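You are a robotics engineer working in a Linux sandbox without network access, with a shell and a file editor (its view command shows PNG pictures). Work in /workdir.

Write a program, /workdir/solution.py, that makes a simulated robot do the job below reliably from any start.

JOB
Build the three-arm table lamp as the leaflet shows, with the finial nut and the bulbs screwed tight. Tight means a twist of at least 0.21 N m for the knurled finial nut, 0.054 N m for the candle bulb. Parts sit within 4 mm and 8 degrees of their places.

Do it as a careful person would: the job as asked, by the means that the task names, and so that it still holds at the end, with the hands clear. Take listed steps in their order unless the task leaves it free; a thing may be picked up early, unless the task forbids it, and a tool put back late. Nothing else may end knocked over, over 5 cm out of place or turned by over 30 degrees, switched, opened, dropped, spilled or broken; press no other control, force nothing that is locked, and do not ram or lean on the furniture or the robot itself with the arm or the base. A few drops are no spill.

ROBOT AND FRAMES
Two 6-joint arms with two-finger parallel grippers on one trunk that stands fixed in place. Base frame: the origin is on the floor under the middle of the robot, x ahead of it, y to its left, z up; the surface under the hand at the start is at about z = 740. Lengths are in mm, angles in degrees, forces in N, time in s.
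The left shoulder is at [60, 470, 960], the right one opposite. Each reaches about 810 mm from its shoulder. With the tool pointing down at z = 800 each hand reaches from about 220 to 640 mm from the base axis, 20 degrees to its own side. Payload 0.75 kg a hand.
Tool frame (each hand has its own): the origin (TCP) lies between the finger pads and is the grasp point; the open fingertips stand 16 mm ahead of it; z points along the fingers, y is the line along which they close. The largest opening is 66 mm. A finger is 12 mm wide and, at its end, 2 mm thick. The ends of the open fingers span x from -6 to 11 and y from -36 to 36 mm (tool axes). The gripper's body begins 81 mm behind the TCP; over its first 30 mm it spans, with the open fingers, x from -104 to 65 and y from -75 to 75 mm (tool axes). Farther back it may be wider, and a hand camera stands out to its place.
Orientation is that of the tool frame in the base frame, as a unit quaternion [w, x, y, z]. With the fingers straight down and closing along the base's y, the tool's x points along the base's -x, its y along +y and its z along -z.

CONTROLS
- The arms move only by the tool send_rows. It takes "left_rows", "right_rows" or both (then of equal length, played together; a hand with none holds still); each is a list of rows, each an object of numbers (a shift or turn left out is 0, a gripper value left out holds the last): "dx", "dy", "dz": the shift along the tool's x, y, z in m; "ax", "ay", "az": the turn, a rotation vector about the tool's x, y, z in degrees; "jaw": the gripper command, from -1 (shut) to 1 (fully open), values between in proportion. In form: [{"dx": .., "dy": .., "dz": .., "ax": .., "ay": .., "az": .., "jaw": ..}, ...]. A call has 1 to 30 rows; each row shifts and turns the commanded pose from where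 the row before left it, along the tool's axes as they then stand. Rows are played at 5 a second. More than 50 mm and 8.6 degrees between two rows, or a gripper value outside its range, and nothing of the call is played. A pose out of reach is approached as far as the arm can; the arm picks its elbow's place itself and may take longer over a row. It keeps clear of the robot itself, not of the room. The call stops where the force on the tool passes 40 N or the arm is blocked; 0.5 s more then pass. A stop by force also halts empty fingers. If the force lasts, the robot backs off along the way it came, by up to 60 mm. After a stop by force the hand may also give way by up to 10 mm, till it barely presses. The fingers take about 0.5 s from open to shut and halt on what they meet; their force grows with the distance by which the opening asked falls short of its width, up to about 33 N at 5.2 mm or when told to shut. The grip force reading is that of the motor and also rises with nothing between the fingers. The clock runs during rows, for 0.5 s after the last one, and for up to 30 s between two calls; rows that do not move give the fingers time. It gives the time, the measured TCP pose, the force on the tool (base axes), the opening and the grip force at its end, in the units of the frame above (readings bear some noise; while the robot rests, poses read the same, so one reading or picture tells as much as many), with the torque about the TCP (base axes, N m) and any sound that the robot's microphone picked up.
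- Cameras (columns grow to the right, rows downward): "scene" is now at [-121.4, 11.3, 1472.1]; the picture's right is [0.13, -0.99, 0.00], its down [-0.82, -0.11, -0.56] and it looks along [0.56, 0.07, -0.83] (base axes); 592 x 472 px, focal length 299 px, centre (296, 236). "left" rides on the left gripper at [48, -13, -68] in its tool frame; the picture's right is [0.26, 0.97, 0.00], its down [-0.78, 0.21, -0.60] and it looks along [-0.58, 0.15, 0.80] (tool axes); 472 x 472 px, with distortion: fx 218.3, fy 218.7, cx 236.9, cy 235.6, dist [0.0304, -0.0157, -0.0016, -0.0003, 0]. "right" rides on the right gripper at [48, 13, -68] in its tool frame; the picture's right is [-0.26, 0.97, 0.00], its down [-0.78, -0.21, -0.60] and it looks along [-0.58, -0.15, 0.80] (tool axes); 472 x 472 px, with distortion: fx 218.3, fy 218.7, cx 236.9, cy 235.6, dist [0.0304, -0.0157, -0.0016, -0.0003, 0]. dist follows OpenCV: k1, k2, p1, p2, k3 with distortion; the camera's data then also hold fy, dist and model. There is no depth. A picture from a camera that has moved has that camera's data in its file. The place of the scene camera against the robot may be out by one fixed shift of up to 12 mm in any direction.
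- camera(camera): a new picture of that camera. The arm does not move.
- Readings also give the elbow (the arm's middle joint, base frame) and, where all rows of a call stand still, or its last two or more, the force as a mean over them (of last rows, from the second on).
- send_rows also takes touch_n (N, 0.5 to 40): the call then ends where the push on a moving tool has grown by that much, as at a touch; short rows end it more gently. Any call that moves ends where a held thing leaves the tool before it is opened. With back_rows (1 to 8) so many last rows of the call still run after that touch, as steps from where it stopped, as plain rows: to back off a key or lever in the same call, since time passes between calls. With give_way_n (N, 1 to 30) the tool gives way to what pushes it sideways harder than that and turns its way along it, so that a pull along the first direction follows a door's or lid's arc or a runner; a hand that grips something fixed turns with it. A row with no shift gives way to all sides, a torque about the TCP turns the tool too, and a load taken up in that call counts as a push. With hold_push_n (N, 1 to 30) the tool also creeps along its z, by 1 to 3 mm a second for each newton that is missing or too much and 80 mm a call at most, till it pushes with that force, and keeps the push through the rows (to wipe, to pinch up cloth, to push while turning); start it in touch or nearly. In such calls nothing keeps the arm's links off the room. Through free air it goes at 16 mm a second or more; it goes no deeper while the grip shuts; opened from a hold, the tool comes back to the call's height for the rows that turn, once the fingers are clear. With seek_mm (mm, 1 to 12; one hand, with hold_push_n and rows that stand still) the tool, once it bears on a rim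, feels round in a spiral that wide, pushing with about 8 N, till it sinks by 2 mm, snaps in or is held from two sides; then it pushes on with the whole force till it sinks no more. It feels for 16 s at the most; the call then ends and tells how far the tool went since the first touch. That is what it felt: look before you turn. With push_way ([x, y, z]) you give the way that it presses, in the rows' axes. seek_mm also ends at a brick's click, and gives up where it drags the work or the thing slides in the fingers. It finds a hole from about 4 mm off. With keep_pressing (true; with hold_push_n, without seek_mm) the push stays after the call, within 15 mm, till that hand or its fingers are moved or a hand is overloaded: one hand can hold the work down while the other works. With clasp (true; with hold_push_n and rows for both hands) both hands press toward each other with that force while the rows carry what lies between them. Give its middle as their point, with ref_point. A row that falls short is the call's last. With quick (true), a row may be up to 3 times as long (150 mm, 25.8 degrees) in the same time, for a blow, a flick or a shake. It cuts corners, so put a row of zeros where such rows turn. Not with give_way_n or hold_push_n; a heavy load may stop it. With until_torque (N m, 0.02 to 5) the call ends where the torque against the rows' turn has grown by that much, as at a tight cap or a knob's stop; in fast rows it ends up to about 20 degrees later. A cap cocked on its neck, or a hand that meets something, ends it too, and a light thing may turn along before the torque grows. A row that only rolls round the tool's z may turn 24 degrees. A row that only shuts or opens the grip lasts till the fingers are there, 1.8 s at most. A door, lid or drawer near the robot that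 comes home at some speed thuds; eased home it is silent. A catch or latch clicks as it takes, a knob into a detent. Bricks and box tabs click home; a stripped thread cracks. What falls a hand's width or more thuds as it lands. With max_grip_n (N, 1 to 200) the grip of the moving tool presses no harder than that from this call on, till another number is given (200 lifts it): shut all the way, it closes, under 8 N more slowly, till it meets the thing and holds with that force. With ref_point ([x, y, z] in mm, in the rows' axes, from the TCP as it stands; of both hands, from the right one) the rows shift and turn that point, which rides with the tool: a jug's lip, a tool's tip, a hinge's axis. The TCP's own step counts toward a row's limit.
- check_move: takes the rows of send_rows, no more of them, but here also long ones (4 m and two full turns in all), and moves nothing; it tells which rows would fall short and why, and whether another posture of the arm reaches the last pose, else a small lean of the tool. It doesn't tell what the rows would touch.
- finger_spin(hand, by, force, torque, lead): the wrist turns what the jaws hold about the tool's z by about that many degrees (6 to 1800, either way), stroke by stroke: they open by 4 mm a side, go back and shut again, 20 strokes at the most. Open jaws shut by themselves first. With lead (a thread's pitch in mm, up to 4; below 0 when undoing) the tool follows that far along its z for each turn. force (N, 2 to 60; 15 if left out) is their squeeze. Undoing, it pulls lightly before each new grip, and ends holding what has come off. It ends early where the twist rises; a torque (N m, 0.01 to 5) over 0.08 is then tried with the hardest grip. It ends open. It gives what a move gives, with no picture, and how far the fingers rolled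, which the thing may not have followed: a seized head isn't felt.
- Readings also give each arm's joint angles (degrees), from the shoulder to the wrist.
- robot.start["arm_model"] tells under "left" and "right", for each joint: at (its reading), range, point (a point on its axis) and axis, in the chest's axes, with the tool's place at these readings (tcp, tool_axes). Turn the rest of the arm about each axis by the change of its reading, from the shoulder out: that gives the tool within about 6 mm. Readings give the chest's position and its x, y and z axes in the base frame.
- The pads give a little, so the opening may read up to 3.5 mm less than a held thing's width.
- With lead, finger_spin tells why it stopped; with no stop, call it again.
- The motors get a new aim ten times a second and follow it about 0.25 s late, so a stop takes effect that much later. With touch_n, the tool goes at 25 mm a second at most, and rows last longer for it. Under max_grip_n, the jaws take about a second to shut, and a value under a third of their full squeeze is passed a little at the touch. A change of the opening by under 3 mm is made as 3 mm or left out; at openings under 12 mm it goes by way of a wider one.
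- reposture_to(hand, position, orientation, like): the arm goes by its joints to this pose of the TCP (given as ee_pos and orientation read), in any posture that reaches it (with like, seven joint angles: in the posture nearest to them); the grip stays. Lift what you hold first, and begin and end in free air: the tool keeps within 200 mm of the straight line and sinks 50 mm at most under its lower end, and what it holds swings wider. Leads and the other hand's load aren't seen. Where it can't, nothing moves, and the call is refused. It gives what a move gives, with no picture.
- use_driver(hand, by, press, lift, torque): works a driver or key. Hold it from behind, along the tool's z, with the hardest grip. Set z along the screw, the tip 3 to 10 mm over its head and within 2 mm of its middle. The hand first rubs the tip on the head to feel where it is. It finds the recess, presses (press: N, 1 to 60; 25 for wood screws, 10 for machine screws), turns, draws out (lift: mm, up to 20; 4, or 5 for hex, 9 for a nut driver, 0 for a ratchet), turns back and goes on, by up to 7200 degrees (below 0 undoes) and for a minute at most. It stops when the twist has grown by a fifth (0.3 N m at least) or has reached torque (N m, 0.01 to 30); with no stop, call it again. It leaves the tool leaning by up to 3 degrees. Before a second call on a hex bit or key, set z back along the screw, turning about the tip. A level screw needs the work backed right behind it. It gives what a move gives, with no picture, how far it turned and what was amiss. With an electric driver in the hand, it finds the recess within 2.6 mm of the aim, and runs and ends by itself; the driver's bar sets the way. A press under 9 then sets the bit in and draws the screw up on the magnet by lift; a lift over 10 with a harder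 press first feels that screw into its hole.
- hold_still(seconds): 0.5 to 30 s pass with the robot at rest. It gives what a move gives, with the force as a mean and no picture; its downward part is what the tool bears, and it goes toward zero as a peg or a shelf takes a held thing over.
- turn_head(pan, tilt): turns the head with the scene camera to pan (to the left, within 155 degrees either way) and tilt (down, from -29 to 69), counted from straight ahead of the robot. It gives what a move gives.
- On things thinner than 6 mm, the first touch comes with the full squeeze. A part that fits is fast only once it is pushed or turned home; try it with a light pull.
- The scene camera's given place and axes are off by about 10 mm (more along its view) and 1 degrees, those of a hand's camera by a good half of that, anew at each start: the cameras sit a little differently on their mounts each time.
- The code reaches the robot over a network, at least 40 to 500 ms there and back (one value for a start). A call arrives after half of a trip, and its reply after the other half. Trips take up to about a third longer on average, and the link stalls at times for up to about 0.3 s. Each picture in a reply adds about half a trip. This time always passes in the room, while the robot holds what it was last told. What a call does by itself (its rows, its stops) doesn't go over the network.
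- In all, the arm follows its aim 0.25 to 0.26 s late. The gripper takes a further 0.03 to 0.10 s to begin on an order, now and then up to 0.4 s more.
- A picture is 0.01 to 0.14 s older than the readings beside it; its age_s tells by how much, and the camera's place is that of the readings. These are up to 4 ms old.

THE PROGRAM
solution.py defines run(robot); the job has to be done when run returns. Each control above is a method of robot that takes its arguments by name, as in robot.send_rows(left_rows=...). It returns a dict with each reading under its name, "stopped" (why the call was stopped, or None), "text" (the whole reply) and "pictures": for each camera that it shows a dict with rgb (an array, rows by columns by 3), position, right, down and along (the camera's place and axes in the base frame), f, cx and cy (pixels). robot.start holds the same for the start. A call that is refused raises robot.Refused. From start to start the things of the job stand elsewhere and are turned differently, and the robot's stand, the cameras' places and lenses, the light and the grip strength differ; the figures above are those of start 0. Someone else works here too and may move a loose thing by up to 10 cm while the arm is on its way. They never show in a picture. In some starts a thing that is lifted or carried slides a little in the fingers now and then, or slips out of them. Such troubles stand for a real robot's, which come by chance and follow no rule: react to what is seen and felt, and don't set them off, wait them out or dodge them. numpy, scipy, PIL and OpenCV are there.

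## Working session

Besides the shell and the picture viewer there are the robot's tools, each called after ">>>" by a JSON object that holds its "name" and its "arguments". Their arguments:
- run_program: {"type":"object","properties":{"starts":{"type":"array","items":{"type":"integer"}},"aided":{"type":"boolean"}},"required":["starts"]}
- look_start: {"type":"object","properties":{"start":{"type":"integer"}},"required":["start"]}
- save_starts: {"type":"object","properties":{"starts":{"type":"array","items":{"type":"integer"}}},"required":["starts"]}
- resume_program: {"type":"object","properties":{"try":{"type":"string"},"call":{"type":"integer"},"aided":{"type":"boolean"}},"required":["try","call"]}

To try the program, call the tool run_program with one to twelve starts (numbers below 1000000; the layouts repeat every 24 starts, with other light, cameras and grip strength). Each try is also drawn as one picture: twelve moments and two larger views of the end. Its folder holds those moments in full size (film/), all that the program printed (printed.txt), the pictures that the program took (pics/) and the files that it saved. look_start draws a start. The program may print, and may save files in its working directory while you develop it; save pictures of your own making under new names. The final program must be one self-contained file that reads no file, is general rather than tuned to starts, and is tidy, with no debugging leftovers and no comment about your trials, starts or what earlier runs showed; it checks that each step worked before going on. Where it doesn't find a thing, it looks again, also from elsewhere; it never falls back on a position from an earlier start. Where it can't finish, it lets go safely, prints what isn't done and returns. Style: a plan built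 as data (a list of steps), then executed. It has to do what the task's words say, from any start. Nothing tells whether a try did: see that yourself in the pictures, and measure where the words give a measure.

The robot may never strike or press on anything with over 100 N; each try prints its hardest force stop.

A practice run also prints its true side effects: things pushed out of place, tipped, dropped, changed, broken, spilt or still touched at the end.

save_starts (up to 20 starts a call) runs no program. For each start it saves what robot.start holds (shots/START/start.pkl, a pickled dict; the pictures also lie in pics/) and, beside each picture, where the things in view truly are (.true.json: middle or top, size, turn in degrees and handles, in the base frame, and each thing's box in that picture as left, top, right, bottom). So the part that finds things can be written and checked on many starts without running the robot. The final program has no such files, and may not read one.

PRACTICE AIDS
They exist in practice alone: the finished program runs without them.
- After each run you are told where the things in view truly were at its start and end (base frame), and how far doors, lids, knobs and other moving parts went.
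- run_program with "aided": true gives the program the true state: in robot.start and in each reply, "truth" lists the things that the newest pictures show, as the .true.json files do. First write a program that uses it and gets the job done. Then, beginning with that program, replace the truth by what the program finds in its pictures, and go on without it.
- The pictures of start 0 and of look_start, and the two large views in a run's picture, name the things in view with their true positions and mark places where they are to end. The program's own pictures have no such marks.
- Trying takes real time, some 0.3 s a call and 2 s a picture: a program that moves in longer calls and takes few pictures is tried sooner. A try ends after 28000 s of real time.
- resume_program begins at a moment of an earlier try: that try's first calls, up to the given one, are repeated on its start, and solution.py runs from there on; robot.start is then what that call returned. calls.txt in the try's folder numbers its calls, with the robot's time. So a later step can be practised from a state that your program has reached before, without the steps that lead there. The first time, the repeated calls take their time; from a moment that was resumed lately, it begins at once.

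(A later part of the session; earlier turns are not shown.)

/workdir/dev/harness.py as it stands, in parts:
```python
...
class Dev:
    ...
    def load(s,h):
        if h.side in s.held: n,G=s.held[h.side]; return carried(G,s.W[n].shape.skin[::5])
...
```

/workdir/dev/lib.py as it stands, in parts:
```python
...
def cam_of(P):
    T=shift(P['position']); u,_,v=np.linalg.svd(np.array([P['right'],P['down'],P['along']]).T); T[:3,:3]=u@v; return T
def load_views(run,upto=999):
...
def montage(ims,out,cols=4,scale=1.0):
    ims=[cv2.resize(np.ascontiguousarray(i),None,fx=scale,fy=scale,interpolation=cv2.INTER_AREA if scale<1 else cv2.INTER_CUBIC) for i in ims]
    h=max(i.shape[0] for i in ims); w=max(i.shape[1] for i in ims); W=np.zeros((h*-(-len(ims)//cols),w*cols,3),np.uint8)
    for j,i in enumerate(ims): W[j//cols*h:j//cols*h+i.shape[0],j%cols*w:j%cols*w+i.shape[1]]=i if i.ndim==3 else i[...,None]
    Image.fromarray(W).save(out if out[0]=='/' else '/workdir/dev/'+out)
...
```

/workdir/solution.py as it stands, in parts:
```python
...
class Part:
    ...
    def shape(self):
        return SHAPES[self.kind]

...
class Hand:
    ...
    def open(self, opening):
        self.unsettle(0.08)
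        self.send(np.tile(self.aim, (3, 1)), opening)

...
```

>>> {"name": "run_program", "arguments": {"starts": [92,93,94,95,96,97,98,99,100,101,102,103]}}

```text
start 92: the program ran to its end; ended at 2450 s after 1115 calls; force stops 0; side effects: none; picture: runs/063_start92/film.png
truly, at the start (base frame, mm): lamp foot middle [494.0, 76.0, 829.0], turned 82.0 degrees; brass stem middle [373.0, 30.0, 767.0], turned -90.0 degrees; china bead middle [373.0, 185.0, 764.0], turned -90.0 degrees; lamp hub middle [423.0, 250.0, 762.0], turned -90.0 degrees; hub cover middle [373.0, 108.0, 756.0], turned -90.0 degrees; lamp arm middle [383.0, -112.0, 800.0], turned -90.0 degrees; drip pan middle [393.0, 338.0, 755.0], turned -90.0 degrees; candle sleeve middle [601.0, 258.0, 763.0], turned -89.0 degrees; tulip shade middle [393.0, 424.0, 783.0], turned -90.0 degrees; lamp arm middle [478.0, -112.0, 800.0], turned -90.0 degrees; drip pan middle [488.0, 338.0, 755.0], turned -90.0 degrees; candle sleeve middle [506.0, 187.0, 763.0], turned 3.0 degrees; tulip shade middle [500.0, 489.0, 774.0], turned 57.0 degrees; lamp arm middle [573.0, -112.0, 800.0], turned -90.0 degrees; drip pan middle [583.0, 338.0, 755.0], turned -90.0 degrees; candle sleeve middle [601.0, -34.0, 763.0], turned -2.0 degrees
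truly, at the end (base frame, mm): lamp foot middle [381.0, 46.0, 829.0], turned 74.0 degrees; brass stem middle [381.0, 46.0, 803.0], turned -105.0 degrees; china bead middle [382.0, 46.0, 836.0], turned -3.0 degrees; lamp hub middle [381.0, 45.0, 864.0], turned 160.0 degrees; hub cover middle [381.0, 46.0, 892.0], turned -102.0 degrees; lamp arm middle [391.0, -18.0, 883.0], turned -81.0 degrees; drip pan middle [290.0, 84.0, 895.0], turned -113.0 degrees; tulip shade middle [462.0, 105.0, 927.0], turned 157.0 degrees; lamp arm middle [432.0, 84.0, 883.0], turned 36.0 degrees; drip pan middle [462.0, 105.0, 895.0], turned -33.0 degrees; tulip shade middle [290.0, 84.0, 927.0], turned 43.0 degrees; lamp arm middle [322.0, 70.0, 883.0], turned 156.0 degrees; drip pan middle [396.0, -54.0, 895.0], turned 179.0 degrees; candle sleeve middle [289.0, 84.0, 907.0], turned 24.0 degrees; tulip shade middle [396.0, -54.0, 927.0], turned 61.0 degrees; knurled finial nut middle [381.0, 46.0, 915.0], turned 173.0 degrees
At mount sleeve 3 - the sleeve isn't where it was
The lamp is built.

start 93: the program ran to its end; ended at 2762 s after 1318 calls; force stops 0; side effects: none; picture: runs/063_start93/film.png
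truly, at the start (base frame, mm): lamp foot middle [563.0, -50.0, 829.0], turned -90.0 degrees; brass stem middle [455.0, -167.0, 767.0], turned 39.0 degrees; china bead middle [409.0, 124.0, 764.0], turned -173.0 degrees; lamp hub middle [473.0, 100.0, 762.0], turned -90.0 degrees; hub cover middle [423.0, -42.0, 756.0], turned -90.0 degrees; lamp arm middle [433.0, -262.0, 800.0], turned -90.0 degrees; drip pan middle [443.0, 188.0, 755.0], turned -90.0 degrees; candle sleeve middle [423.0, 26.0, 763.0], turned 175.0 degrees; tulip shade middle [473.0, 294.0, 783.0], turned 67.0 degrees; lamp arm middle [528.0, -262.0, 800.0], turned -90.0 degrees; drip pan middle [538.0, 188.0, 755.0], turned -90.0 degrees; candle sleeve middle [454.0, -100.0, 763.0], turned -95.0 degrees; tulip shade middle [459.0, 394.0, 774.0], turned 47.0 degrees; lamp arm middle [623.0, -262.0, 800.0], turned -90.0 degrees; drip pan middle [633.0, 188.0, 755.0], turned -90.0 degrees; candle sleeve middle [531.0, -152.0, 763.0], turned 159.0 degrees
truly, at the end (base frame, mm): lamp foot middle [420.0, -132.0, 829.0], turned -95.0 degrees; brass stem middle [420.0, -132.0, 803.0], turned 108.0 degrees; china bead middle [421.0, -132.0, 836.0], turned 153.0 degrees; lamp hub middle [421.0, -131.0, 864.0], turned -144.0 degrees; hub cover middle [420.0, -132.0, 892.0], turned -126.0 degrees; lamp arm middle [417.0, -67.0, 883.0], turned 92.0 degrees; drip pan middle [340.0, -190.0, 895.0], turned 162.0 degrees; tulip shade middle [341.0, -190.0, 927.0], turned -3.0 degrees; lamp arm middle [480.0, -157.0, 883.0], turned -23.0 degrees; drip pan middle [513.0, -171.0, 895.0], turned 105.0 degrees; tulip shade middle [513.0, -171.0, 927.0], turned -175.0 degrees; lamp arm middle [368.0, -169.0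, 883.0], turned -144.0 degrees; drip pan middle [415.0, -31.0, 894.0], turned -107.0 degrees; candle sleeve middle [416.0, -31.0, 906.0], turned -69.0 degrees; tulip shade middle [415.0, -30.0, 926.0], turned -111.0 degrees; knurled finial nut middle [420.0, -132.0, 915.0], turned -13.0 degrees
At mount hub - the hub isn't where it was
The lamp is built.

start 94: the program ran to its end; ended at 2321 s after 1081 calls; force stops 0; side effects: none; picture: runs/063_start94/film.png
truly, at the start (base frame, mm): lamp foot middle [471.0, -55.0, 829.0], turned -91.0 degrees; brass stem middle [423.0, -170.0, 767.0], turned 74.0 degrees; china bead middle [333.0, 33.0, 764.0], turned -91.0 degrees; lamp hub middle [412.0, 75.0, 762.0], turned 48.0 degrees; hub cover middle [350.0, -43.0, 756.0], turned -85.0 degrees; lamp arm middle [337.0, -264.0, 800.0], turned -91.0 degrees; drip pan middle [357.0, 186.0, 755.0], turned -91.0 degrees; candle sleeve middle [489.0, 87.0, 763.0], turned -5.0 degrees; tulip shade middle [361.0, 406.0, 774.0], turned -96.0 degrees; lamp arm middle [432.0, -266.0, 800.0], turned -91.0 degrees; drip pan middle [452.0, 184.0, 755.0], turned -91.0 degrees; candle sleeve middle [560.0, 41.0, 763.0], turned 14.0 degrees; tulip shade middle [641.0, 209.0, 783.0], turned 9.0 degrees; lamp arm middle [527.0, -268.0, 800.0], turned -91.0 degrees; drip pan middle [547.0, 182.0, 755.0], turned -91.0 degrees; candle sleeve middle [479.0, -232.0, 763.0], turned -109.0 degrees
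truly, at the end (base frame, mm): lamp foot middle [344.0, -55.0, 829.0], turned -88.0 degrees; brass stem middle [345.0, -55.0, 803.0], turned -139.0 degrees; china bead middle [345.0, -55.0, 836.0], turned -171.0 degrees; lamp hub middle [345.0, -55.0, 864.0], turned 83.0 degrees; hub cover middle [345.0, -55.0, 892.0], turned -99.0 degrees; lamp arm middle [396.0, -94.0, 883.0], turned -37.0 degrees; drip pan middle [365.0, 44.0, 894.0], turned 54.0 degrees; tulip shade middle [251.0, -90.0, 927.0], turned 134.0 degrees; lamp arm middle [285.0, -78.0, 883.0], turned -160.0 degrees; drip pan middle [251.0, -90.0, 895.0], turned -26.0 degrees; tulip shade middle [366.0, 44.0, 926.0], turned 47.0 degrees; lamp arm middle [357.0, 8.0, 883.0], turned 78.0 degrees; drip pan middle [424.0, -115.0, 895.0], turned 175.0 degrees; tulip shade middle [424.0, -116.0, 927.0], turned 150.0 degrees; knurled finial nut middle [344.0, -55.0, 915.0], turned 57.0 degrees; candle bulb middle [364.0, 43.0, 943.0], turned 174.0 degrees
The lamp is built.

start 95: the program ran to its end; ended at 2736 s after 1162 calls; force stops 0; side effects: none; picture: runs/063_start95/film.png
truly, at the start (base frame, mm): lamp foot middle [483.0, -103.0, 829.0], turned 2.0 degrees; brass stem middle [359.0, -192.0, 767.0], turned 175.0 degrees; china bead middle [373.0, -15.0, 764.0], turned -90.0 degrees; lamp hub middle [423.0, 50.0, 762.0], turned -90.0 degrees; hub cover middle [361.0, -117.0, 756.0], turned 41.0 degrees; lamp arm middle [383.0, -312.0, 800.0], turned -90.0 degrees; drip pan middle [393.0, 138.0, 755.0], turned -90.0 degrees; candle sleeve middle [364.0, 61.0, 763.0], turned 100.0 degrees; tulip shade middle [587.0, 236.0, 783.0], turned 5.0 degrees; lamp arm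 middle [478.0, -312.0, 800.0], turned -90.0 degrees; drip pan middle [488.0, 138.0, 755.0], turned -90.0 degrees; candle sleeve middle [608.0, -20.0, 763.0], turned -90.0 degrees; tulip shade middle [674.0, 231.0, 783.0], turned 21.0 degrees; lamp arm middle [573.0, -312.0, 800.0], turned -90.0 degrees; drip pan middle [583.0, 138.0, 755.0], turned -90.0 degrees; candle sleeve middle [503.0, -204.0, 763.0], turned -104.0 degrees
truly, at the end (base frame, mm): lamp foot middle [383.0, -149.0, 829.0], turned 8.0 degrees; brass stem middle [384.0, -148.0, 803.0], turned -111.0 degrees; china bead middle [384.0, -149.0, 836.0], turned -78.0 degrees; lamp hub middle [384.0, -149.0, 864.0], turned -135.0 degrees; hub cover middle [384.0, -150.0, 892.0], turned 104.0 degrees; lamp arm middle [368.0, -87.0, 883.0], turned 104.0 degrees; drip pan middle [479.0, -181.0, 894.0], turned 155.0 degrees; tulip shade middle [312.0, -218.0, 927.0], turned -59.0 degrees; lamp arm middle [337.0, -194.0, 883.0], turned -138.0 degrees; drip pan middle [311.0, -218.0, 895.0], turned -152.0 degrees; tulip shade middle [360.0, -53.0, 927.0], turned -62.0 degrees; lamp arm middle [445.0, -169.0, 883.0], turned -18.0 degrees; drip pan middle [359.0, -53.0, 895.0], turned -165.0 degrees; tulip shade middle [480.0, -181.0, 926.0], turned -50.0 degrees; knurled finial nut middle [383.0, -149.0, 915.0], turned 92.0 degrees; candle bulb middle [359.0, -52.0, 943.0], turned -135.0 degrees
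At mount stem - the lamp isn't where it was
At mount cover - the right hand was stopped: stopped in row 6 (right hand): the held thing left the tool; the commanded pose is now the measured one
The lamp is built.

start 96: the program ran to its end; ended at 2442 s after 1162 calls; force stops 0; side effects: none; picture: runs/063_start96/film.png
truly, at the start (base frame, mm): lamp foot middle [513.0, -50.0, 829.0], turned -90.0 degrees; brass stem middle [365.0, -169.0, 767.0], turned 66.0 degrees; china bead middle [400.0, 21.0, 764.0], turned -114.0 degrees; lamp hub middle [423.0, 100.0, 762.0], turned -90.0 degrees; hub cover middle [373.0, -42.0, 756.0], turned -90.0 degrees; lamp arm middle [383.0, -262.0, 800.0], turned -90.0 degrees; drip pan middle [329.0, 180.0, 755.0], turned 77.0 degrees; candle sleeve middle [541.0, 77.0, 763.0], turned 12.0 degrees; tulip shade middle [408.0, 246.0, 783.0], turned 79.0 degrees; lamp arm middle [478.0, -262.0, 800.0], turned -90.0 degrees; drip pan middle [488.0, 188.0, 755.0], turned -90.0 degrees; candle sleeve middle [488.0, 91.0, 763.0], turned 56.0 degrees; tulip shade middle [380.0, 382.0, 774.0], turned -44.0 degrees; lamp arm middle [573.0, -262.0, 800.0], turned -90.0 degrees; drip pan middle [583.0, 188.0, 755.0], turned -90.0 degrees; candle sleeve middle [543.0, -159.0, 763.0], turned -45.0 degrees
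truly, at the end (base frame, mm): lamp foot middle [381.0, -124.0, 829.0], turned -81.0 degrees; brass stem middle [382.0, -124.0, 803.0], turned 162.0 degrees; china bead middle [382.0, -124.0, 836.0], turned -122.0 degrees; lamp hub middle [382.0, -124.0, 864.0], turned -138.0 degrees; hub cover middle [381.0, -124.0, 892.0], turned 95.0 degrees; lamp arm middle [369.0, -61.0, 883.0], turned 102.0 degrees; drip pan middle [479.0, -149.0, 895.0], turned 168.0 degrees; tulip shade middle [309.0, -192.0, 927.0], turned -18.0 degrees; lamp arm middle [444.0, -141.0, 883.0], turned -14.0 degrees; drip pan middle [308.0, -191.0, 895.0], turned 164.0 degrees; tulip shade middle [362.0, -26.0, 927.0], turned -137.0 degrees; lamp arm middle [334.0, -167.0, 883.0], turned -138.0 degrees; drip pan middle [362.0, -26.0, 895.0], turned -66.0 degrees; tulip shade middle [480.0, -149.0, 927.0], turned 140.0 degrees; knurled finial nut middle [381.0, -125.0, 915.0], turned -85.0 degrees; candle bulb middle [361.0, -26.0, 943.0], turned -140.0 degrees
At mount pan 1 - the right hand was stopped: stopped in row 14 (right hand): the held thing left the tool; the commanded pose is now the measured one
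At mount pan 1 - the right hand was stopped: stopped in row 12 (right hand): the held thing left the tool; the commanded pose is now the measured one
The lamp is built.

start 97: the program ran to its end; ended at 2402 s after 1153 calls; force stops 0; side effects: none; picture: runs/063_start97/film.png
truly, at the start (base frame, mm): lamp foot middle [460.0, -109.0, 829.0], turned -89.0 degrees; brass stem middle [457.0, -228.0, 767.0], turned 123.0 degrees; china bead middle [319.0, -27.0, 764.0], turned -89.0 degrees; lamp hub middle [349.0, 51.0, 762.0], turned -20.0 degrees; hub cover middle [312.0, -97.0, 756.0], turned 12.0 degrees; lamp arm middle [334.0, -324.0, 800.0], turned -89.0 degrees; drip pan middle [311.0, 137.0, 755.0], turned -171.0 degrees; candle sleeve middle [458.0, 40.0, 763.0], turned -89.0 degrees; tulip shade middle [334.0, 212.0, 783.0], turned -89.0 degrees; lamp arm middle [429.0, -322.0, 800.0], turned -89.0 degrees; drip pan middle [431.0, 128.0, 755.0], turned -89.0 degrees; candle sleeve middle [554.0, -28.0, 763.0], turned -89.0 degrees; tulip shade middle [334.0, 322.0, 774.0], turned 47.0 degrees; lamp arm middle [524.0, -320.0, 800.0], turned -89.0 degrees; drip pan middle [526.0, 130.0, 755.0], turned -89.0 degrees; candle sleeve middle [337.0, -193.0, 763.0], turned -79.0 degrees
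truly, at the end (base frame, mm): lamp foot middle [330.0, -46.0, 829.0], turned -79.0 degrees; brass stem middle [329.0, -46.0, 803.0], turned -83.0 degrees; china bead middle [330.0, -46.0, 836.0], turned -80.0 degrees; lamp hub middle [330.0, -46.0, 864.0], turned -35.0 degrees; hub cover middle [330.0, -46.0, 892.0], turned -180.0 degrees; lamp arm middle [271.0, -73.0, 883.0], turned -156.0 degrees; drip pan middle [346.0, 52.0, 894.0], turned 5.0 degrees; tulip shade middle [239.0, -90.0, 927.0], turned -155.0 degrees; lamp arm middle [383.0, -83.0, 883.0], turned -35.0 degrees; drip pan middle [413.0, -104.0, 895.0], turned -42.0 degrees; tulip shade middle [413.0, -104.0, 927.0], turned -141.0 degrees; lamp arm middle [340.0, 17.0, 883.0], turned 80.0 degrees; drip pan middle [239.0, -88.0, 895.0], turned -174.0 degrees; tulip shade middle [347.0, 52.0, 926.0], turned 161.0 degrees; knurled finial nut middle [330.0, -46.0, 915.0], turned -94.0 degrees; candle bulb middle [239.0, -87.0, 943.0], turned -67.0 degrees
At make_room - the right hand was stopped: stopped in row 11 (right hand): the held thing left the tool; the commanded pose is now the measured one
At make_room - the right hand was stopped: stopped in row 13 (right hand): the held thing left the tool; the commanded pose is now the measured one
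The lamp is built.

start 98: the program ran to its end; ended at 2370 s after 1125 calls; force stops 0; side effects: none; picture: runs/063_start98/film.png
truly, at the start (base frame, mm): lamp foot middle [470.0, -99.0, 829.0], turned -90.0 degrees; brass stem middle [482.0, -212.0, 767.0], turned -106.0 degrees; china bead middle [330.0, -14.0, 764.0], turned -90.0 degrees; lamp hub middle [444.0, 47.0, 762.0], turned 124.0 degrees; hub cover middle [330.0, -91.0, 756.0], turned -90.0 degrees; lamp arm middle [339.0, -311.0, 800.0], turned -90.0 degrees; drip pan middle [351.0, 139.0, 755.0], turned -90.0 degrees; candle sleeve middle [566.0, 73.0, 763.0], turned 70.0 degrees; tulip shade middle [387.0, 230.0, 783.0], turned 9.0 degrees; lamp arm middle [434.0, -311.0, 800.0], turned -90.0 degrees; drip pan middle [446.0, 139.0, 755.0], turned -90.0 degrees; candle sleeve middle [363.0, 77.0, 763.0], turned 13.0 degrees; tulip shade middle [464.0, 364.0, 774.0], turned 20.0 degrees; lamp arm middle [529.0, -311.0, 800.0], turned -90.0 degrees; drip pan middle [541.0, 139.0, 755.0], turned -90.0 degrees; candle sleeve middle [320.0, -166.0, 763.0], turned 0.0 degrees
truly, at the end (base frame, mm): lamp foot middle [344.0, -124.0, 829.0], turned -77.0 degrees; brass stem middle [344.0, -124.0, 803.0], turned 43.0 degrees; china bead middle [344.0, -124.0, 836.0], turned -29.0 degrees; lamp hub middle [344.0, -124.0, 864.0], turned -130.0 degrees; hub cover middle [344.0, -124.0, 892.0], turned 40.0 degrees; lamp arm middle [301.0, -171.0, 883.0], turned -134.0 degrees; drip pan middle [442.0, -146.0, 895.0], turned 136.0 degrees; tulip shade middle [442.0, -146.0, 927.0], turned 26.0 degrees; lamp arm middle [407.0, -138.0, 883.0], turned -13.0 degrees; drip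 pan middle [277.0, -197.0, 895.0], turned -23.0 degrees; candle sleeve middle [310.0, -30.0, 907.0], turned 91.0 degrees; tulip shade middle [277.0, -196.0, 927.0], turned -46.0 degrees; lamp arm middle [322.0, -63.0, 883.0], turned 110.0 degrees; drip pan middle [311.0, -29.0, 895.0], turned 140.0 degrees; tulip shade middle [312.0, -29.0, 927.0], turned 36.0 degrees; knurled finial nut middle [344.0, -124.0, 915.0], turned -110.0 degrees
At mount bead - the bead isn't where it was
The lamp is built.

start 99: the program ran to its end; ended at 2473 s after 1135 calls; force stops 0; side effects: none; picture: runs/063_start99/film.png
truly, at the start (base frame, mm): lamp foot middle [534.0, -45.0, 829.0], turned -91.0 degrees; brass stem middle [403.0, -163.0, 767.0], turned -8.0 degrees; china bead middle [396.0, 43.0, 764.0], turned -91.0 degrees; lamp hub middle [447.0, 107.0, 762.0], turned -91.0 degrees; hub cover middle [395.0, -34.0, 756.0], turned -91.0 degrees; lamp arm middle [400.0, -254.0, 800.0], turned -91.0 degrees; drip pan middle [358.0, 185.0, 755.0], turned -66.0 degrees; candle sleeve middle [537.0, 105.0, 763.0], turned -91.0 degrees; tulip shade middle [367.0, 292.0, 783.0], turned 155.0 degrees; lamp arm middle [495.0, -256.0, 800.0], turned -91.0 degrees; drip pan middle [514.0, 194.0, 755.0], turned -91.0 degrees; candle sleeve middle [631.0, 33.0, 763.0], turned -91.0 degrees; tulip shade middle [487.0, 392.0, 767.0], turned -3.0 degrees; lamp arm middle [590.0, -258.0, 800.0], turned -91.0 degrees; drip pan middle [594.0, 190.0, 755.0], turned -99.0 degrees; candle sleeve middle [537.0, -151.0, 763.0], turned -148.0 degrees
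truly, at the end (base frame, mm): lamp foot middle [386.0, -51.0, 829.0], turned -90.0 degrees; brass stem middle [386.0, -50.0, 803.0], turned 56.0 degrees; china bead middle [387.0, -51.0, 836.0], turned -94.0 degrees; lamp hub middle [387.0, -51.0, 864.0], turned -165.0 degrees; hub cover middle [386.0, -51.0, 892.0], turned 68.0 degrees; lamp arm middle [404.0, 11.0, 883.0], turned 74.0 degrees; drip pan middle [455.0, -124.0, 895.0], turned -153.0 degrees; tulip shade middle [289.0, -76.0, 927.0], turned -178.0 degrees; lamp arm middle [431.0, -97.0, 883.0], turned -47.0 degrees; drip pan middle [290.0, -75.0, 895.0], turned -123.0 degrees; tulip shade middle [455.0, -124.0, 927.0], turned -93.0 degrees; lamp arm middle [324.0, -67.0, 883.0], turned -165.0 degrees; drip pan middle [414.0, 46.0, 895.0], turned -96.0 degrees; tulip shade middle [415.0, 46.0, 927.0], turned 139.0 degrees; knurled finial nut middle [386.0, -51.0, 915.0], turned 78.0 degrees; candle bulb middle [290.0, -76.0, 943.0], turned -91.0 degrees
At mount stem - the right hand was stopped: stopped in row 10 (right hand): the held thing left the tool; the commanded pose is now the measured one
At mount stem - the stem isn't where it was
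The lamp is built.

start 100: the program ran to its end; ended at 2224 s after 1074 calls; force stops 0; side effects: none; picture: runs/063_start100/film.png
truly, at the start (base frame, mm): lamp foot middle [463.0, -100.0, 829.0], turned -90.0 degrees; brass stem middle [452.0, -204.0, 767.0], turned 79.0 degrees; china bead middle [471.0, 1.0, 764.0], turned 7.0 degrees; lamp hub middle [326.0, 23.0, 762.0], turned 68.0 degrees; hub cover middle [323.0, -92.0, 756.0], turned -90.0 degrees; lamp arm middle [333.0, -312.0, 800.0], turned -90.0 degrees; drip pan middle [343.0, 138.0, 755.0], turned -90.0 degrees; candle sleeve middle [457.0, 72.0, 763.0], turned -89.0 degrees; tulip shade middle [343.0, 224.0, 783.0], turned -90.0 degrees; lamp arm middle [428.0, -312.0, 800.0], turned -90.0 degrees; drip pan middle [438.0, 138.0, 755.0], turned -90.0 degrees; candle sleeve middle [568.0, -64.0, 763.0], turned -95.0 degrees; tulip shade middle [428.0, 346.0, 774.0], turned -139.0 degrees; lamp arm middle [523.0, -312.0, 800.0], turned -90.0 degrees; drip pan middle [533.0, 138.0, 755.0], turned -90.0 degrees; candle sleeve middle [558.0, -185.0, 763.0], turned -90.0 degrees
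truly, at the end (base frame, mm): lamp foot middle [332.0, -121.0, 829.0], turned -82.0 degrees; brass stem middle [332.0, -121.0, 803.0], turned -158.0 degrees; china bead middle [333.0, -121.0, 836.0], turned 88.0 degrees; lamp hub middle [332.0, -121.0, 864.0], turned -11.0 degrees; hub cover middle [332.0, -122.0, 892.0], turned 67.0 degrees; lamp arm middle [287.0, -167.0, 883.0], turned -135.0 degrees; drip pan middle [430.0, -144.0, 895.0], turned 8.0 degrees; tulip shade middle [430.0, -144.0, 927.0], turned 137.0 degrees; lamp arm middle [311.0, -60.0, 883.0], turned 109.0 degrees; drip pan middle [262.0, -193.0, 895.0], turned -172.0 degrees; tulip shade middle [262.0, -194.0, 927.0], turned -86.0 degrees; lamp arm middle [395.0, -135.0, 883.0], turned -14.0 degrees; drip pan middle [300.0, -25.0, 895.0], turned 179.0 degrees; tulip shade middle [299.0, -25.0, 927.0], turned -3.0 degrees; knurled finial nut middle [332.0, -121.0, 915.0], turned -101.0 degrees; candle bulb middle [430.0, -144.0, 943.0], turned -82.0 degrees
The lamp is built.

start 101: the program ran to its end; ended at 2502 s after 1174 calls; force stops 0; side effects: none; picture: runs/063_start101/film.png
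truly, at the start (base frame, mm): lamp foot middle [513.0, -50.0, 829.0], turned -90.0 degrees; brass stem middle [331.0, 67.0, 767.0], turned 105.0 degrees; china bead middle [403.0, 29.0, 764.0], turned -135.0 degrees; lamp hub middle [423.0, 100.0, 762.0], turned -90.0 degrees; hub cover middle [363.0, -51.0, 756.0], turned 178.0 degrees; lamp arm middle [383.0, -262.0, 800.0], turned -90.0 degrees; drip pan middle [393.0, 188.0, 755.0], turned -90.0 degrees; candle sleeve middle [499.0, 56.0, 763.0], turned 23.0 degrees; tulip shade middle [363.0, 295.0, 783.0], turned -62.0 degrees; lamp arm middle [478.0, -262.0, 800.0], turned -90.0 degrees; drip pan middle [488.0, 188.0, 755.0], turned -90.0 degrees; candle sleeve middle [611.0, -18.0, 763.0], turned 32.0 degrees; tulip shade middle [564.0, 387.0, 767.0], turned -173.0 degrees; lamp arm middle [573.0, -262.0, 800.0], turned -90.0 degrees; drip pan middle [583.0, 188.0, 755.0], turned -90.0 degrees; candle sleeve middle [533.0, -150.0, 763.0], turned 121.0 degrees
truly, at the end (base frame, mm): lamp foot middle [382.0, -128.0, 829.0], turned -85.0 degrees; brass stem middle [382.0, -128.0, 803.0], turned 83.0 degrees; china bead middle [382.0, -128.0, 836.0], turned -146.0 degrees; lamp hub middle [383.0, -128.0, 864.0], turned -133.0 degrees; hub cover middle [383.0, -128.0, 892.0], turned -93.0 degrees; lamp arm middle [365.0, -66.0, 883.0], turned 105.0 degrees; drip pan middle [480.0, -150.0, 895.0], turned -108.0 degrees; tulip shade middle [312.0, -198.0, 927.0], turned -165.0 degrees; lamp arm middle [445.0, -143.0, 883.0], turned -14.0 degrees; drip pan middle [312.0, -199.0, 895.0], turned -161.0 degrees; tulip shade middle [481.0, -150.0, 927.0], turned 78.0 degrees; lamp arm middle [337.0, -173.0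, 883.0], turned -136.0 degrees; drip pan middle [356.0, -32.0, 895.0], turned -90.0 degrees; tulip shade middle [357.0, -33.0, 927.0], turned -7.0 degrees; knurled finial nut middle [382.0, -128.0, 915.0], turned -130.0 degrees; candle bulb middle [357.0, -31.0, 943.0], turned -147.0 degrees
The lamp is built.

start 102: the program ran to its end; ended at 2550 s after 1110 calls; force stops 0; side effects: none; picture: runs/063_start102/film.png
truly, at the start (base frame, mm): lamp foot middle [510.0, -60.0, 829.0], turned -89.0 degrees; brass stem middle [594.0, -173.0, 767.0], turned -74.0 degrees; china bead middle [594.0, 105.0, 764.0], turned -173.0 degrees; lamp hub middle [444.0, 51.0, 762.0], turned -2.0 degrees; hub cover middle [370.0, -54.0, 756.0], turned -89.0 degrees; lamp arm middle [383.0, -274.0, 800.0], turned -89.0 degrees; drip pan middle [344.0, 176.0, 755.0], turned 167.0 degrees; candle sleeve middle [537.0, 71.0, 763.0], turned 89.0 degrees; tulip shade middle [386.0, 262.0, 783.0], turned -89.0 degrees; lamp arm middle [478.0, -272.0, 800.0], turned -89.0 degrees; drip pan middle [482.0, 178.0, 755.0], turned -89.0 degrees; candle sleeve middle [609.0, -17.0, 763.0], turned -37.0 degrees; tulip shade middle [575.0, 344.0, 774.0], turned -2.0 degrees; lamp arm middle [573.0, -271.0, 800.0], turned -89.0 degrees; drip pan middle [577.0, 179.0, 755.0], turned -89.0 degrees; candle sleeve middle [427.0, -226.0, 763.0], turned -175.0 degrees
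truly, at the end (base frame, mm): lamp foot middle [382.0, -135.0, 829.0], turned -84.0 degrees; brass stem middle [382.0, -135.0, 803.0], turned -51.0 degrees; china bead middle [382.0, -134.0, 836.0], turned -144.0 degrees; lamp hub middle [382.0, -134.0, 864.0], turned -14.0 degrees; hub cover middle [382.0, -135.0, 892.0], turned -32.0 degrees; lamp arm middle [445.0, -151.0, 883.0], turned -14.0 degrees; drip pan middle [479.0, -159.0, 895.0], turned -179.0 degrees; tulip shade middle [480.0, -157.0, 927.0], turned -167.0 degrees; lamp arm middle [335.0, -178.0, 883.0], turned -138.0 degrees; drip pan middle [363.0, -36.0, 895.0], turned 169.0 degrees; tulip shade middle [364.0, -37.0, 927.0], turned -123.0 degrees; lamp arm middle [369.0, -71.0, 883.0], turned 101.0 degrees; drip pan middle [310.0, -203.0, 895.0], turned 179.0 degrees; tulip shade middle [311.0, -203.0, 927.0], turned -71.0 degrees; knurled finial nut middle [382.0, -135.0, 915.0], turned 61.0 degrees; candle bulb middle [479.0, -160.0, 943.0], turned -123.0 degrees
At mount bead - the bead isn't where it was
The lamp is built.

start 103: the program ran to its end; ended at 2456 s after 1164 calls; force stops 0; side effects: none; picture: runs/063_start103/film.png
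truly, at the start (base frame, mm): lamp foot middle [463.0, 0.0, 829.0], turned -90.0 degrees; brass stem middle [275.0, -95.0, 767.0], turned 164.0 degrees; china bead middle [323.0, 85.0, 764.0], turned -90.0 degrees; lamp hub middle [319.0, 158.0, 762.0], turned -144.0 degrees; hub cover middle [352.0, 7.0, 756.0], turned -179.0 degrees; lamp arm middle [333.0, -212.0, 800.0], turned -90.0 degrees; drip pan middle [343.0, 238.0, 755.0], turned -90.0 degrees; candle sleeve middle [434.0, 141.0, 763.0], turned 61.0 degrees; tulip shade middle [501.0, 429.0, 767.0], turned -176.0 degrees; lamp arm middle [428.0, -212.0, 800.0], turned -90.0 degrees; drip pan middle [438.0, 238.0, 755.0], turned -90.0 degrees; candle sleeve middle [565.0, -1.0, 763.0], turned 93.0 degrees; tulip shade middle [398.0, 448.0, 774.0], turned 114.0 degrees; lamp arm middle [523.0, -212.0, 800.0], turned -90.0 degrees; drip pan middle [535.0, 227.0, 755.0], turned -79.0 degrees; candle sleeve middle [445.0, -115.0, 763.0], turned 5.0 degrees
truly, at the end (base frame, mm): lamp foot middle [335.0, -30.0, 829.0], turned -100.0 degrees; brass stem middle [336.0, -29.0, 803.0], turned 176.0 degrees; lamp hub middle [336.0, -29.0, 864.0], turned -53.0 degrees; hub cover middle [335.0, -29.0, 892.0], turned 69.0 degrees; lamp arm middle [374.0, -81.0, 883.0], turned -54.0 degrees; drip pan middle [396.0, -110.0, 895.0], turned 52.0 degrees; tulip shade middle [397.0, -110.0, 927.0], turned 118.0 degrees; drip pan middle [376.0, 63.0, 895.0], turned -13.0 degrees; candle sleeve middle [376.0, 64.0, 907.0], turned 78.0 degrees; tulip shade middle [237.0, -36.0, 927.0], turned 47.0 degrees; lamp arm middle [361.0, 30.0, 883.0], turned 67.0 degrees; drip pan middle [236.0, -36.0, 895.0], turned 40.0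 degrees; tulip shade middle [377.0, 64.0, 927.0], turned 50.0 degrees; knurled finial nut middle [335.0, -30.0, 915.0], turned 129.0 degrees; candle bulb middle [396.0, -110.0, 943.0], turned -62.0 degrees; candle bulb middle [375.0, 63.0, 943.0], turned -166.0 degrees
The lamp is built.
```

```bash
cd /workdir/dev; cmp ../solution.py solution_063.py && cmp ../solution.py ../runs/063_start92/solution.py && echo same; grep -n -i "open(\|pickle\|truth\|debug\|start [0-9]\|runs/\|print(" ../solution.py | cut -c1-150; cat > t56.py <<'EOF'
from lib import *
ims=[]
for n in range(92,104):
    run=f'063_start{n}'; fs=sorted([f for f in glob.glob(f'/workdir/runs/{run}/pics/*.png') if 'scene' not in f],key=lambda f:int(os.path.basename(f).split('_')[0]))
    im=np.array(Image.open(fs[-1]).convert('RGB')); cv2.putText(im,str(n),(4,22),0,.8,(255,255,0),2); ims.append(im)
montage(ims,'a.png',4,.8)
ims=[]
foot={92:(381,46),93:(420,-132),94:(344,-55),95:(383,-149),96:(381,-124),97:(330,-46),98:(344,-124),99:(386,-51),100:(332,-121),101:(382,-128),102:(382,-135),103:(335,-30)}
for n in range(92,104):
    f=sorted(glob.glob(f'/workdir/runs/063_start{n}/film/*.png'))[-1]; im=np.array(Image.open(f).convert('RGB'))
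    P=json.load(open(sorted(glob.glob(f'/workdir/runs/063_start{n}/pics/*scene.json'))[0])); d=np.array([*foot[n],890])-P['position']
    s=im.shape[1]/(2*P['cx']); u,v=[(P[c]+P['f']*(d@P[k])/(d@P['along']))*s for c,k in (('cx','right'),('cy','down'))]; r=65*s
    c=cv2.resize(cv2.getRectSubPix(im,(int(2*r),int(2*r)),(float(u),float(v))),(380,380),interpolation=cv2.INTER_CUBIC); cv2.putText(c,str(n),(4,22),0,.8,(255,255,0),2); ims.append(c)
montage(ims,'b.png',4)
EOF
OPENBLAS_NUM_THREADS=1 python3 t56.py
```

```text
same
1339:    def open(self, opening):
2081:            hand.open(transfer.openings[0])
2098:        hand.open(opening)
2237:                hand.open(grip_on(part).width + 6)      # the fingers may have closed on something else
2362:                hand.open(grip_on(part).width + 14)
2370:        hand.open(FULL_OPENING)
2377:            print(f"The {part.kind} isn't quite tight: the fingers slip on it at {part.twist:.2f} N m.")
2438:            print("At", *step, "-", trouble)
2447:            print("Not done:", "; ".join(" ".join(map(str, left)) for left in PLAN[number:]))
2451:    print("The lamp is built.")
```

View /workdir/dev/b.png

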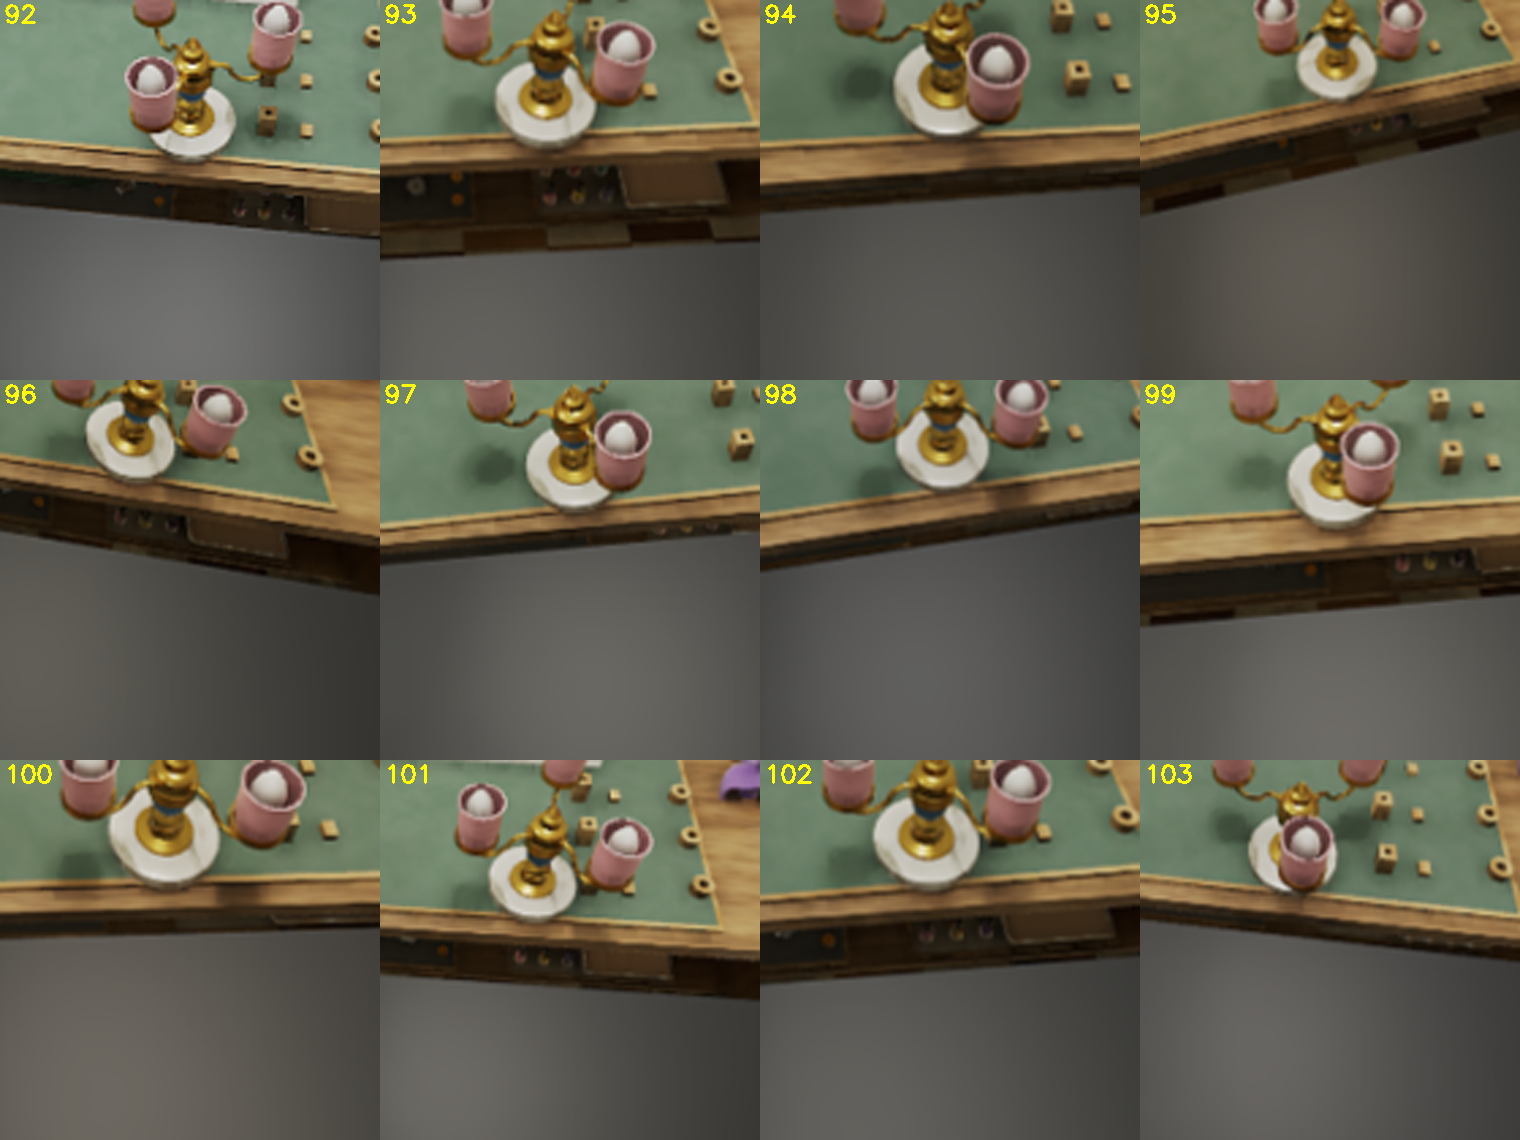

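View /workdir/runs/063_start97/film.png

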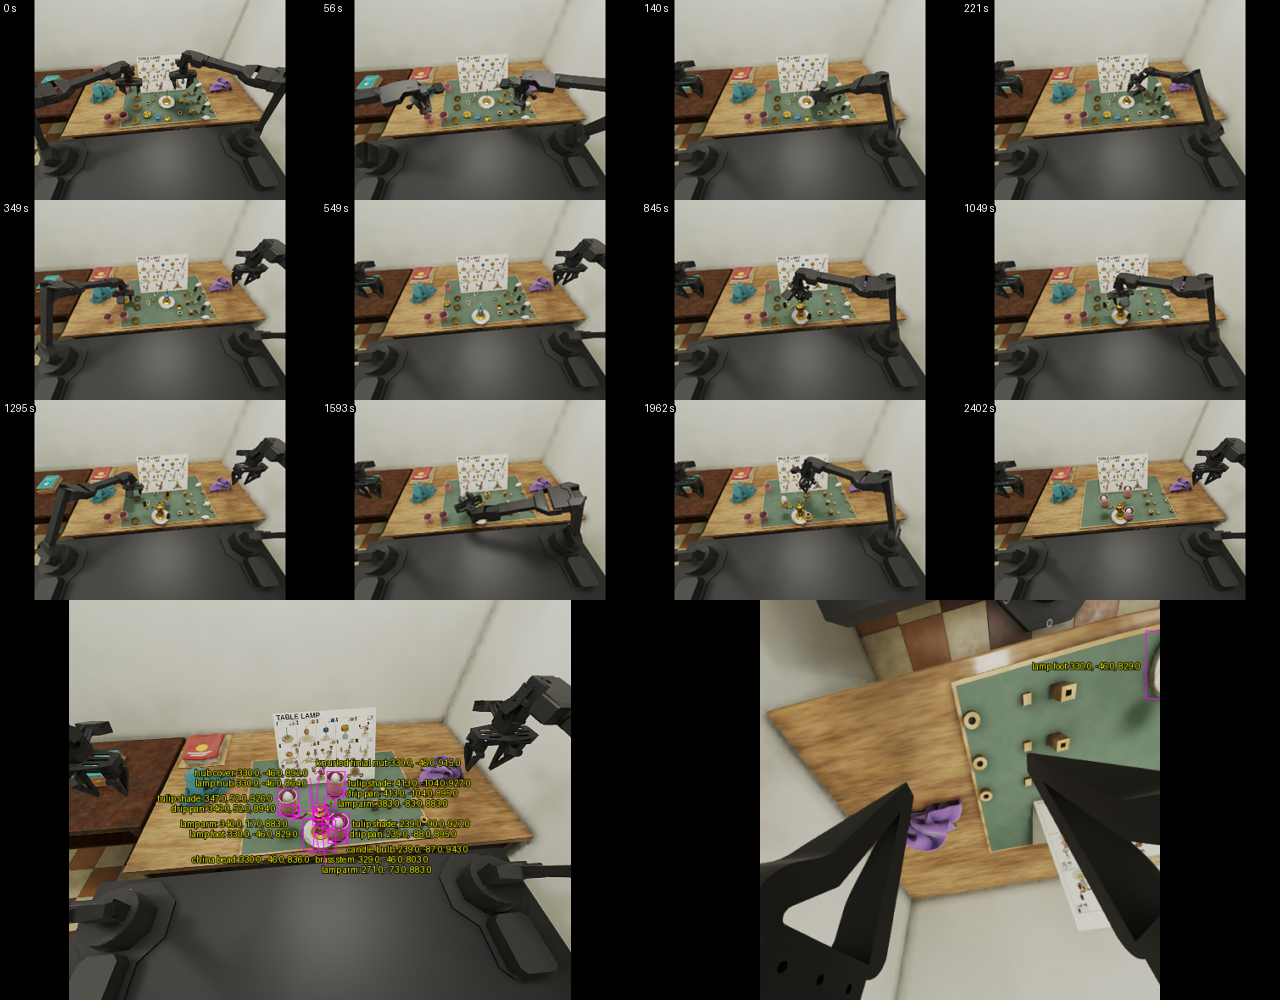

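```bash
cd /workdir && cmp solution.py dev/solution_063.py && cmp solution.py runs/063_start92/solution.py && echo same && wc -l solution.py && ls runs | tail -14 && cat dev/t56.py && ls runs/063_start92 runs/063_start92/film
```

```text
same
2451 solution.py
062_start90
062_start91
063_start100
063_start101
063_start102
063_start103
063_start92
063_start93
063_start94
063_start95
063_start96
063_start97
063_start98
063_start99
from lib import *
ims=[]
for n in range(92,104):
    run=f'063_start{n}'; fs=sorted([f for f in glob.glob(f'/workdir/runs/{run}/pics/*.png') if 'scene' not in f],key=lambda f:int(os.path.basename(f).split('_')[0]))
    im=np.array(Image.open(fs[-1]).convert('RGB')); cv2.putText(im,str(n),(4,22),0,.8,(255,255,0),2); ims.append(im)
montage(ims,'a.png',4,.8)
ims=[]
foot={92:(381,46),93:(420,-132),94:(344,-55),95:(383,-149),96:(381,-124),97:(330,-46),98:(344,-124),99:(386,-51),100:(332,-121),101:(382,-128),102:(382,-135),103:(335,-30)}
for n in range(92,104):
    f=sorted(glob.glob(f'/workdir/runs/063_start{n}/film/*.png'))[-1]; im=np.array(Image.open(f).convert('RGB'))
    P=json.load(open(sorted(glob.glob(f'/workdir/runs/063_start{n}/pics/*scene.json'))[0])); d=np.array([*foot[n],890])-P['position']
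    s=im.shape[1]/(2*P['cx']); u,v=[(P[c]+P['f']*(d@P[k])/(d@P['along']))*s for c,k in (('cx','right'),('cy','down'))]; r=65*s
    c=cv2.resize(cv2.getRectSubPix(im,(int(2*r),int(2*r)),(float(u),float(v))),(380,380),interpolation=cv2.INTER_CUBIC); cv2.putText(c,str(n),(4,22),0,.8,(255,255,0),2); ims.append(c)
montage(ims,'b.png',4)
runs/063_start92:
calls.txt
film
film.png
pics
printed.txt
solution.py

runs/063_start92/film:
00_0s.png
01_58s.png
02_144s.png
03_235s.png
04_374s.png
05_576s.png
06_886s.png
07_1092s.png
08_1348s.png
09_1677s.png
10_2071s.png
11_2450s.png
```

```bash
cd /workdir/dev && sed -e 's/; r=65\*s/; r=80*s; v-=32*s/' t56.py > t57.py && python3 t57.py && ls -la a.png b.png && for n in $(seq 92 103); do echo "== $n"; tail -n 3 ../runs/063_start$n/printed.txt | cut -c1-220; done
```

```text
-rw-r--r-- 1 agent agent 2106715 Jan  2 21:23 a.png
-rw-r--r-- 1 agent agent 1427150 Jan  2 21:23 b.png
== 92
At mount sleeve 3 - the sleeve isn't where it was
The lamp is built.
== 93
At mount hub - the hub isn't where it was
The lamp is built.
== 94
The lamp is built.
== 95
At mount stem - the lamp isn't where it was
At mount cover - the right hand was stopped: stopped in row 6 (right hand): the held thing left the tool; the commanded pose is now the measured one
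The lamp is built.
== 96
At mount pan 1 - the right hand was stopped: stopped in row 14 (right hand): the held thing left the tool; the commanded pose is now the measured one
At mount pan 1 - the right hand was stopped: stopped in row 12 (right hand): the held thing left the tool; the commanded pose is now the measured one
The lamp is built.
== 97
At make_room - the right hand was stopped: stopped in row 11 (right hand): the held thing left the tool; the commanded pose is now the measured one
At make_room - the right hand was stopped: stopped in row 13 (right hand): the held thing left the tool; the commanded pose is now the measured one
The lamp is built.
== 98
At mount bead - the bead isn't where it was
The lamp is built.
== 99
At mount stem - the right hand was stopped: stopped in row 10 (right hand): the held thing left the tool; the commanded pose is now the measured one
At mount stem - the stem isn't where it was
The lamp is built.
== 100
The lamp is built.
== 101
The lamp is built.
== 102
At mount bead - the bead isn't where it was
The lamp is built.
== 103
The lamp is built.
```

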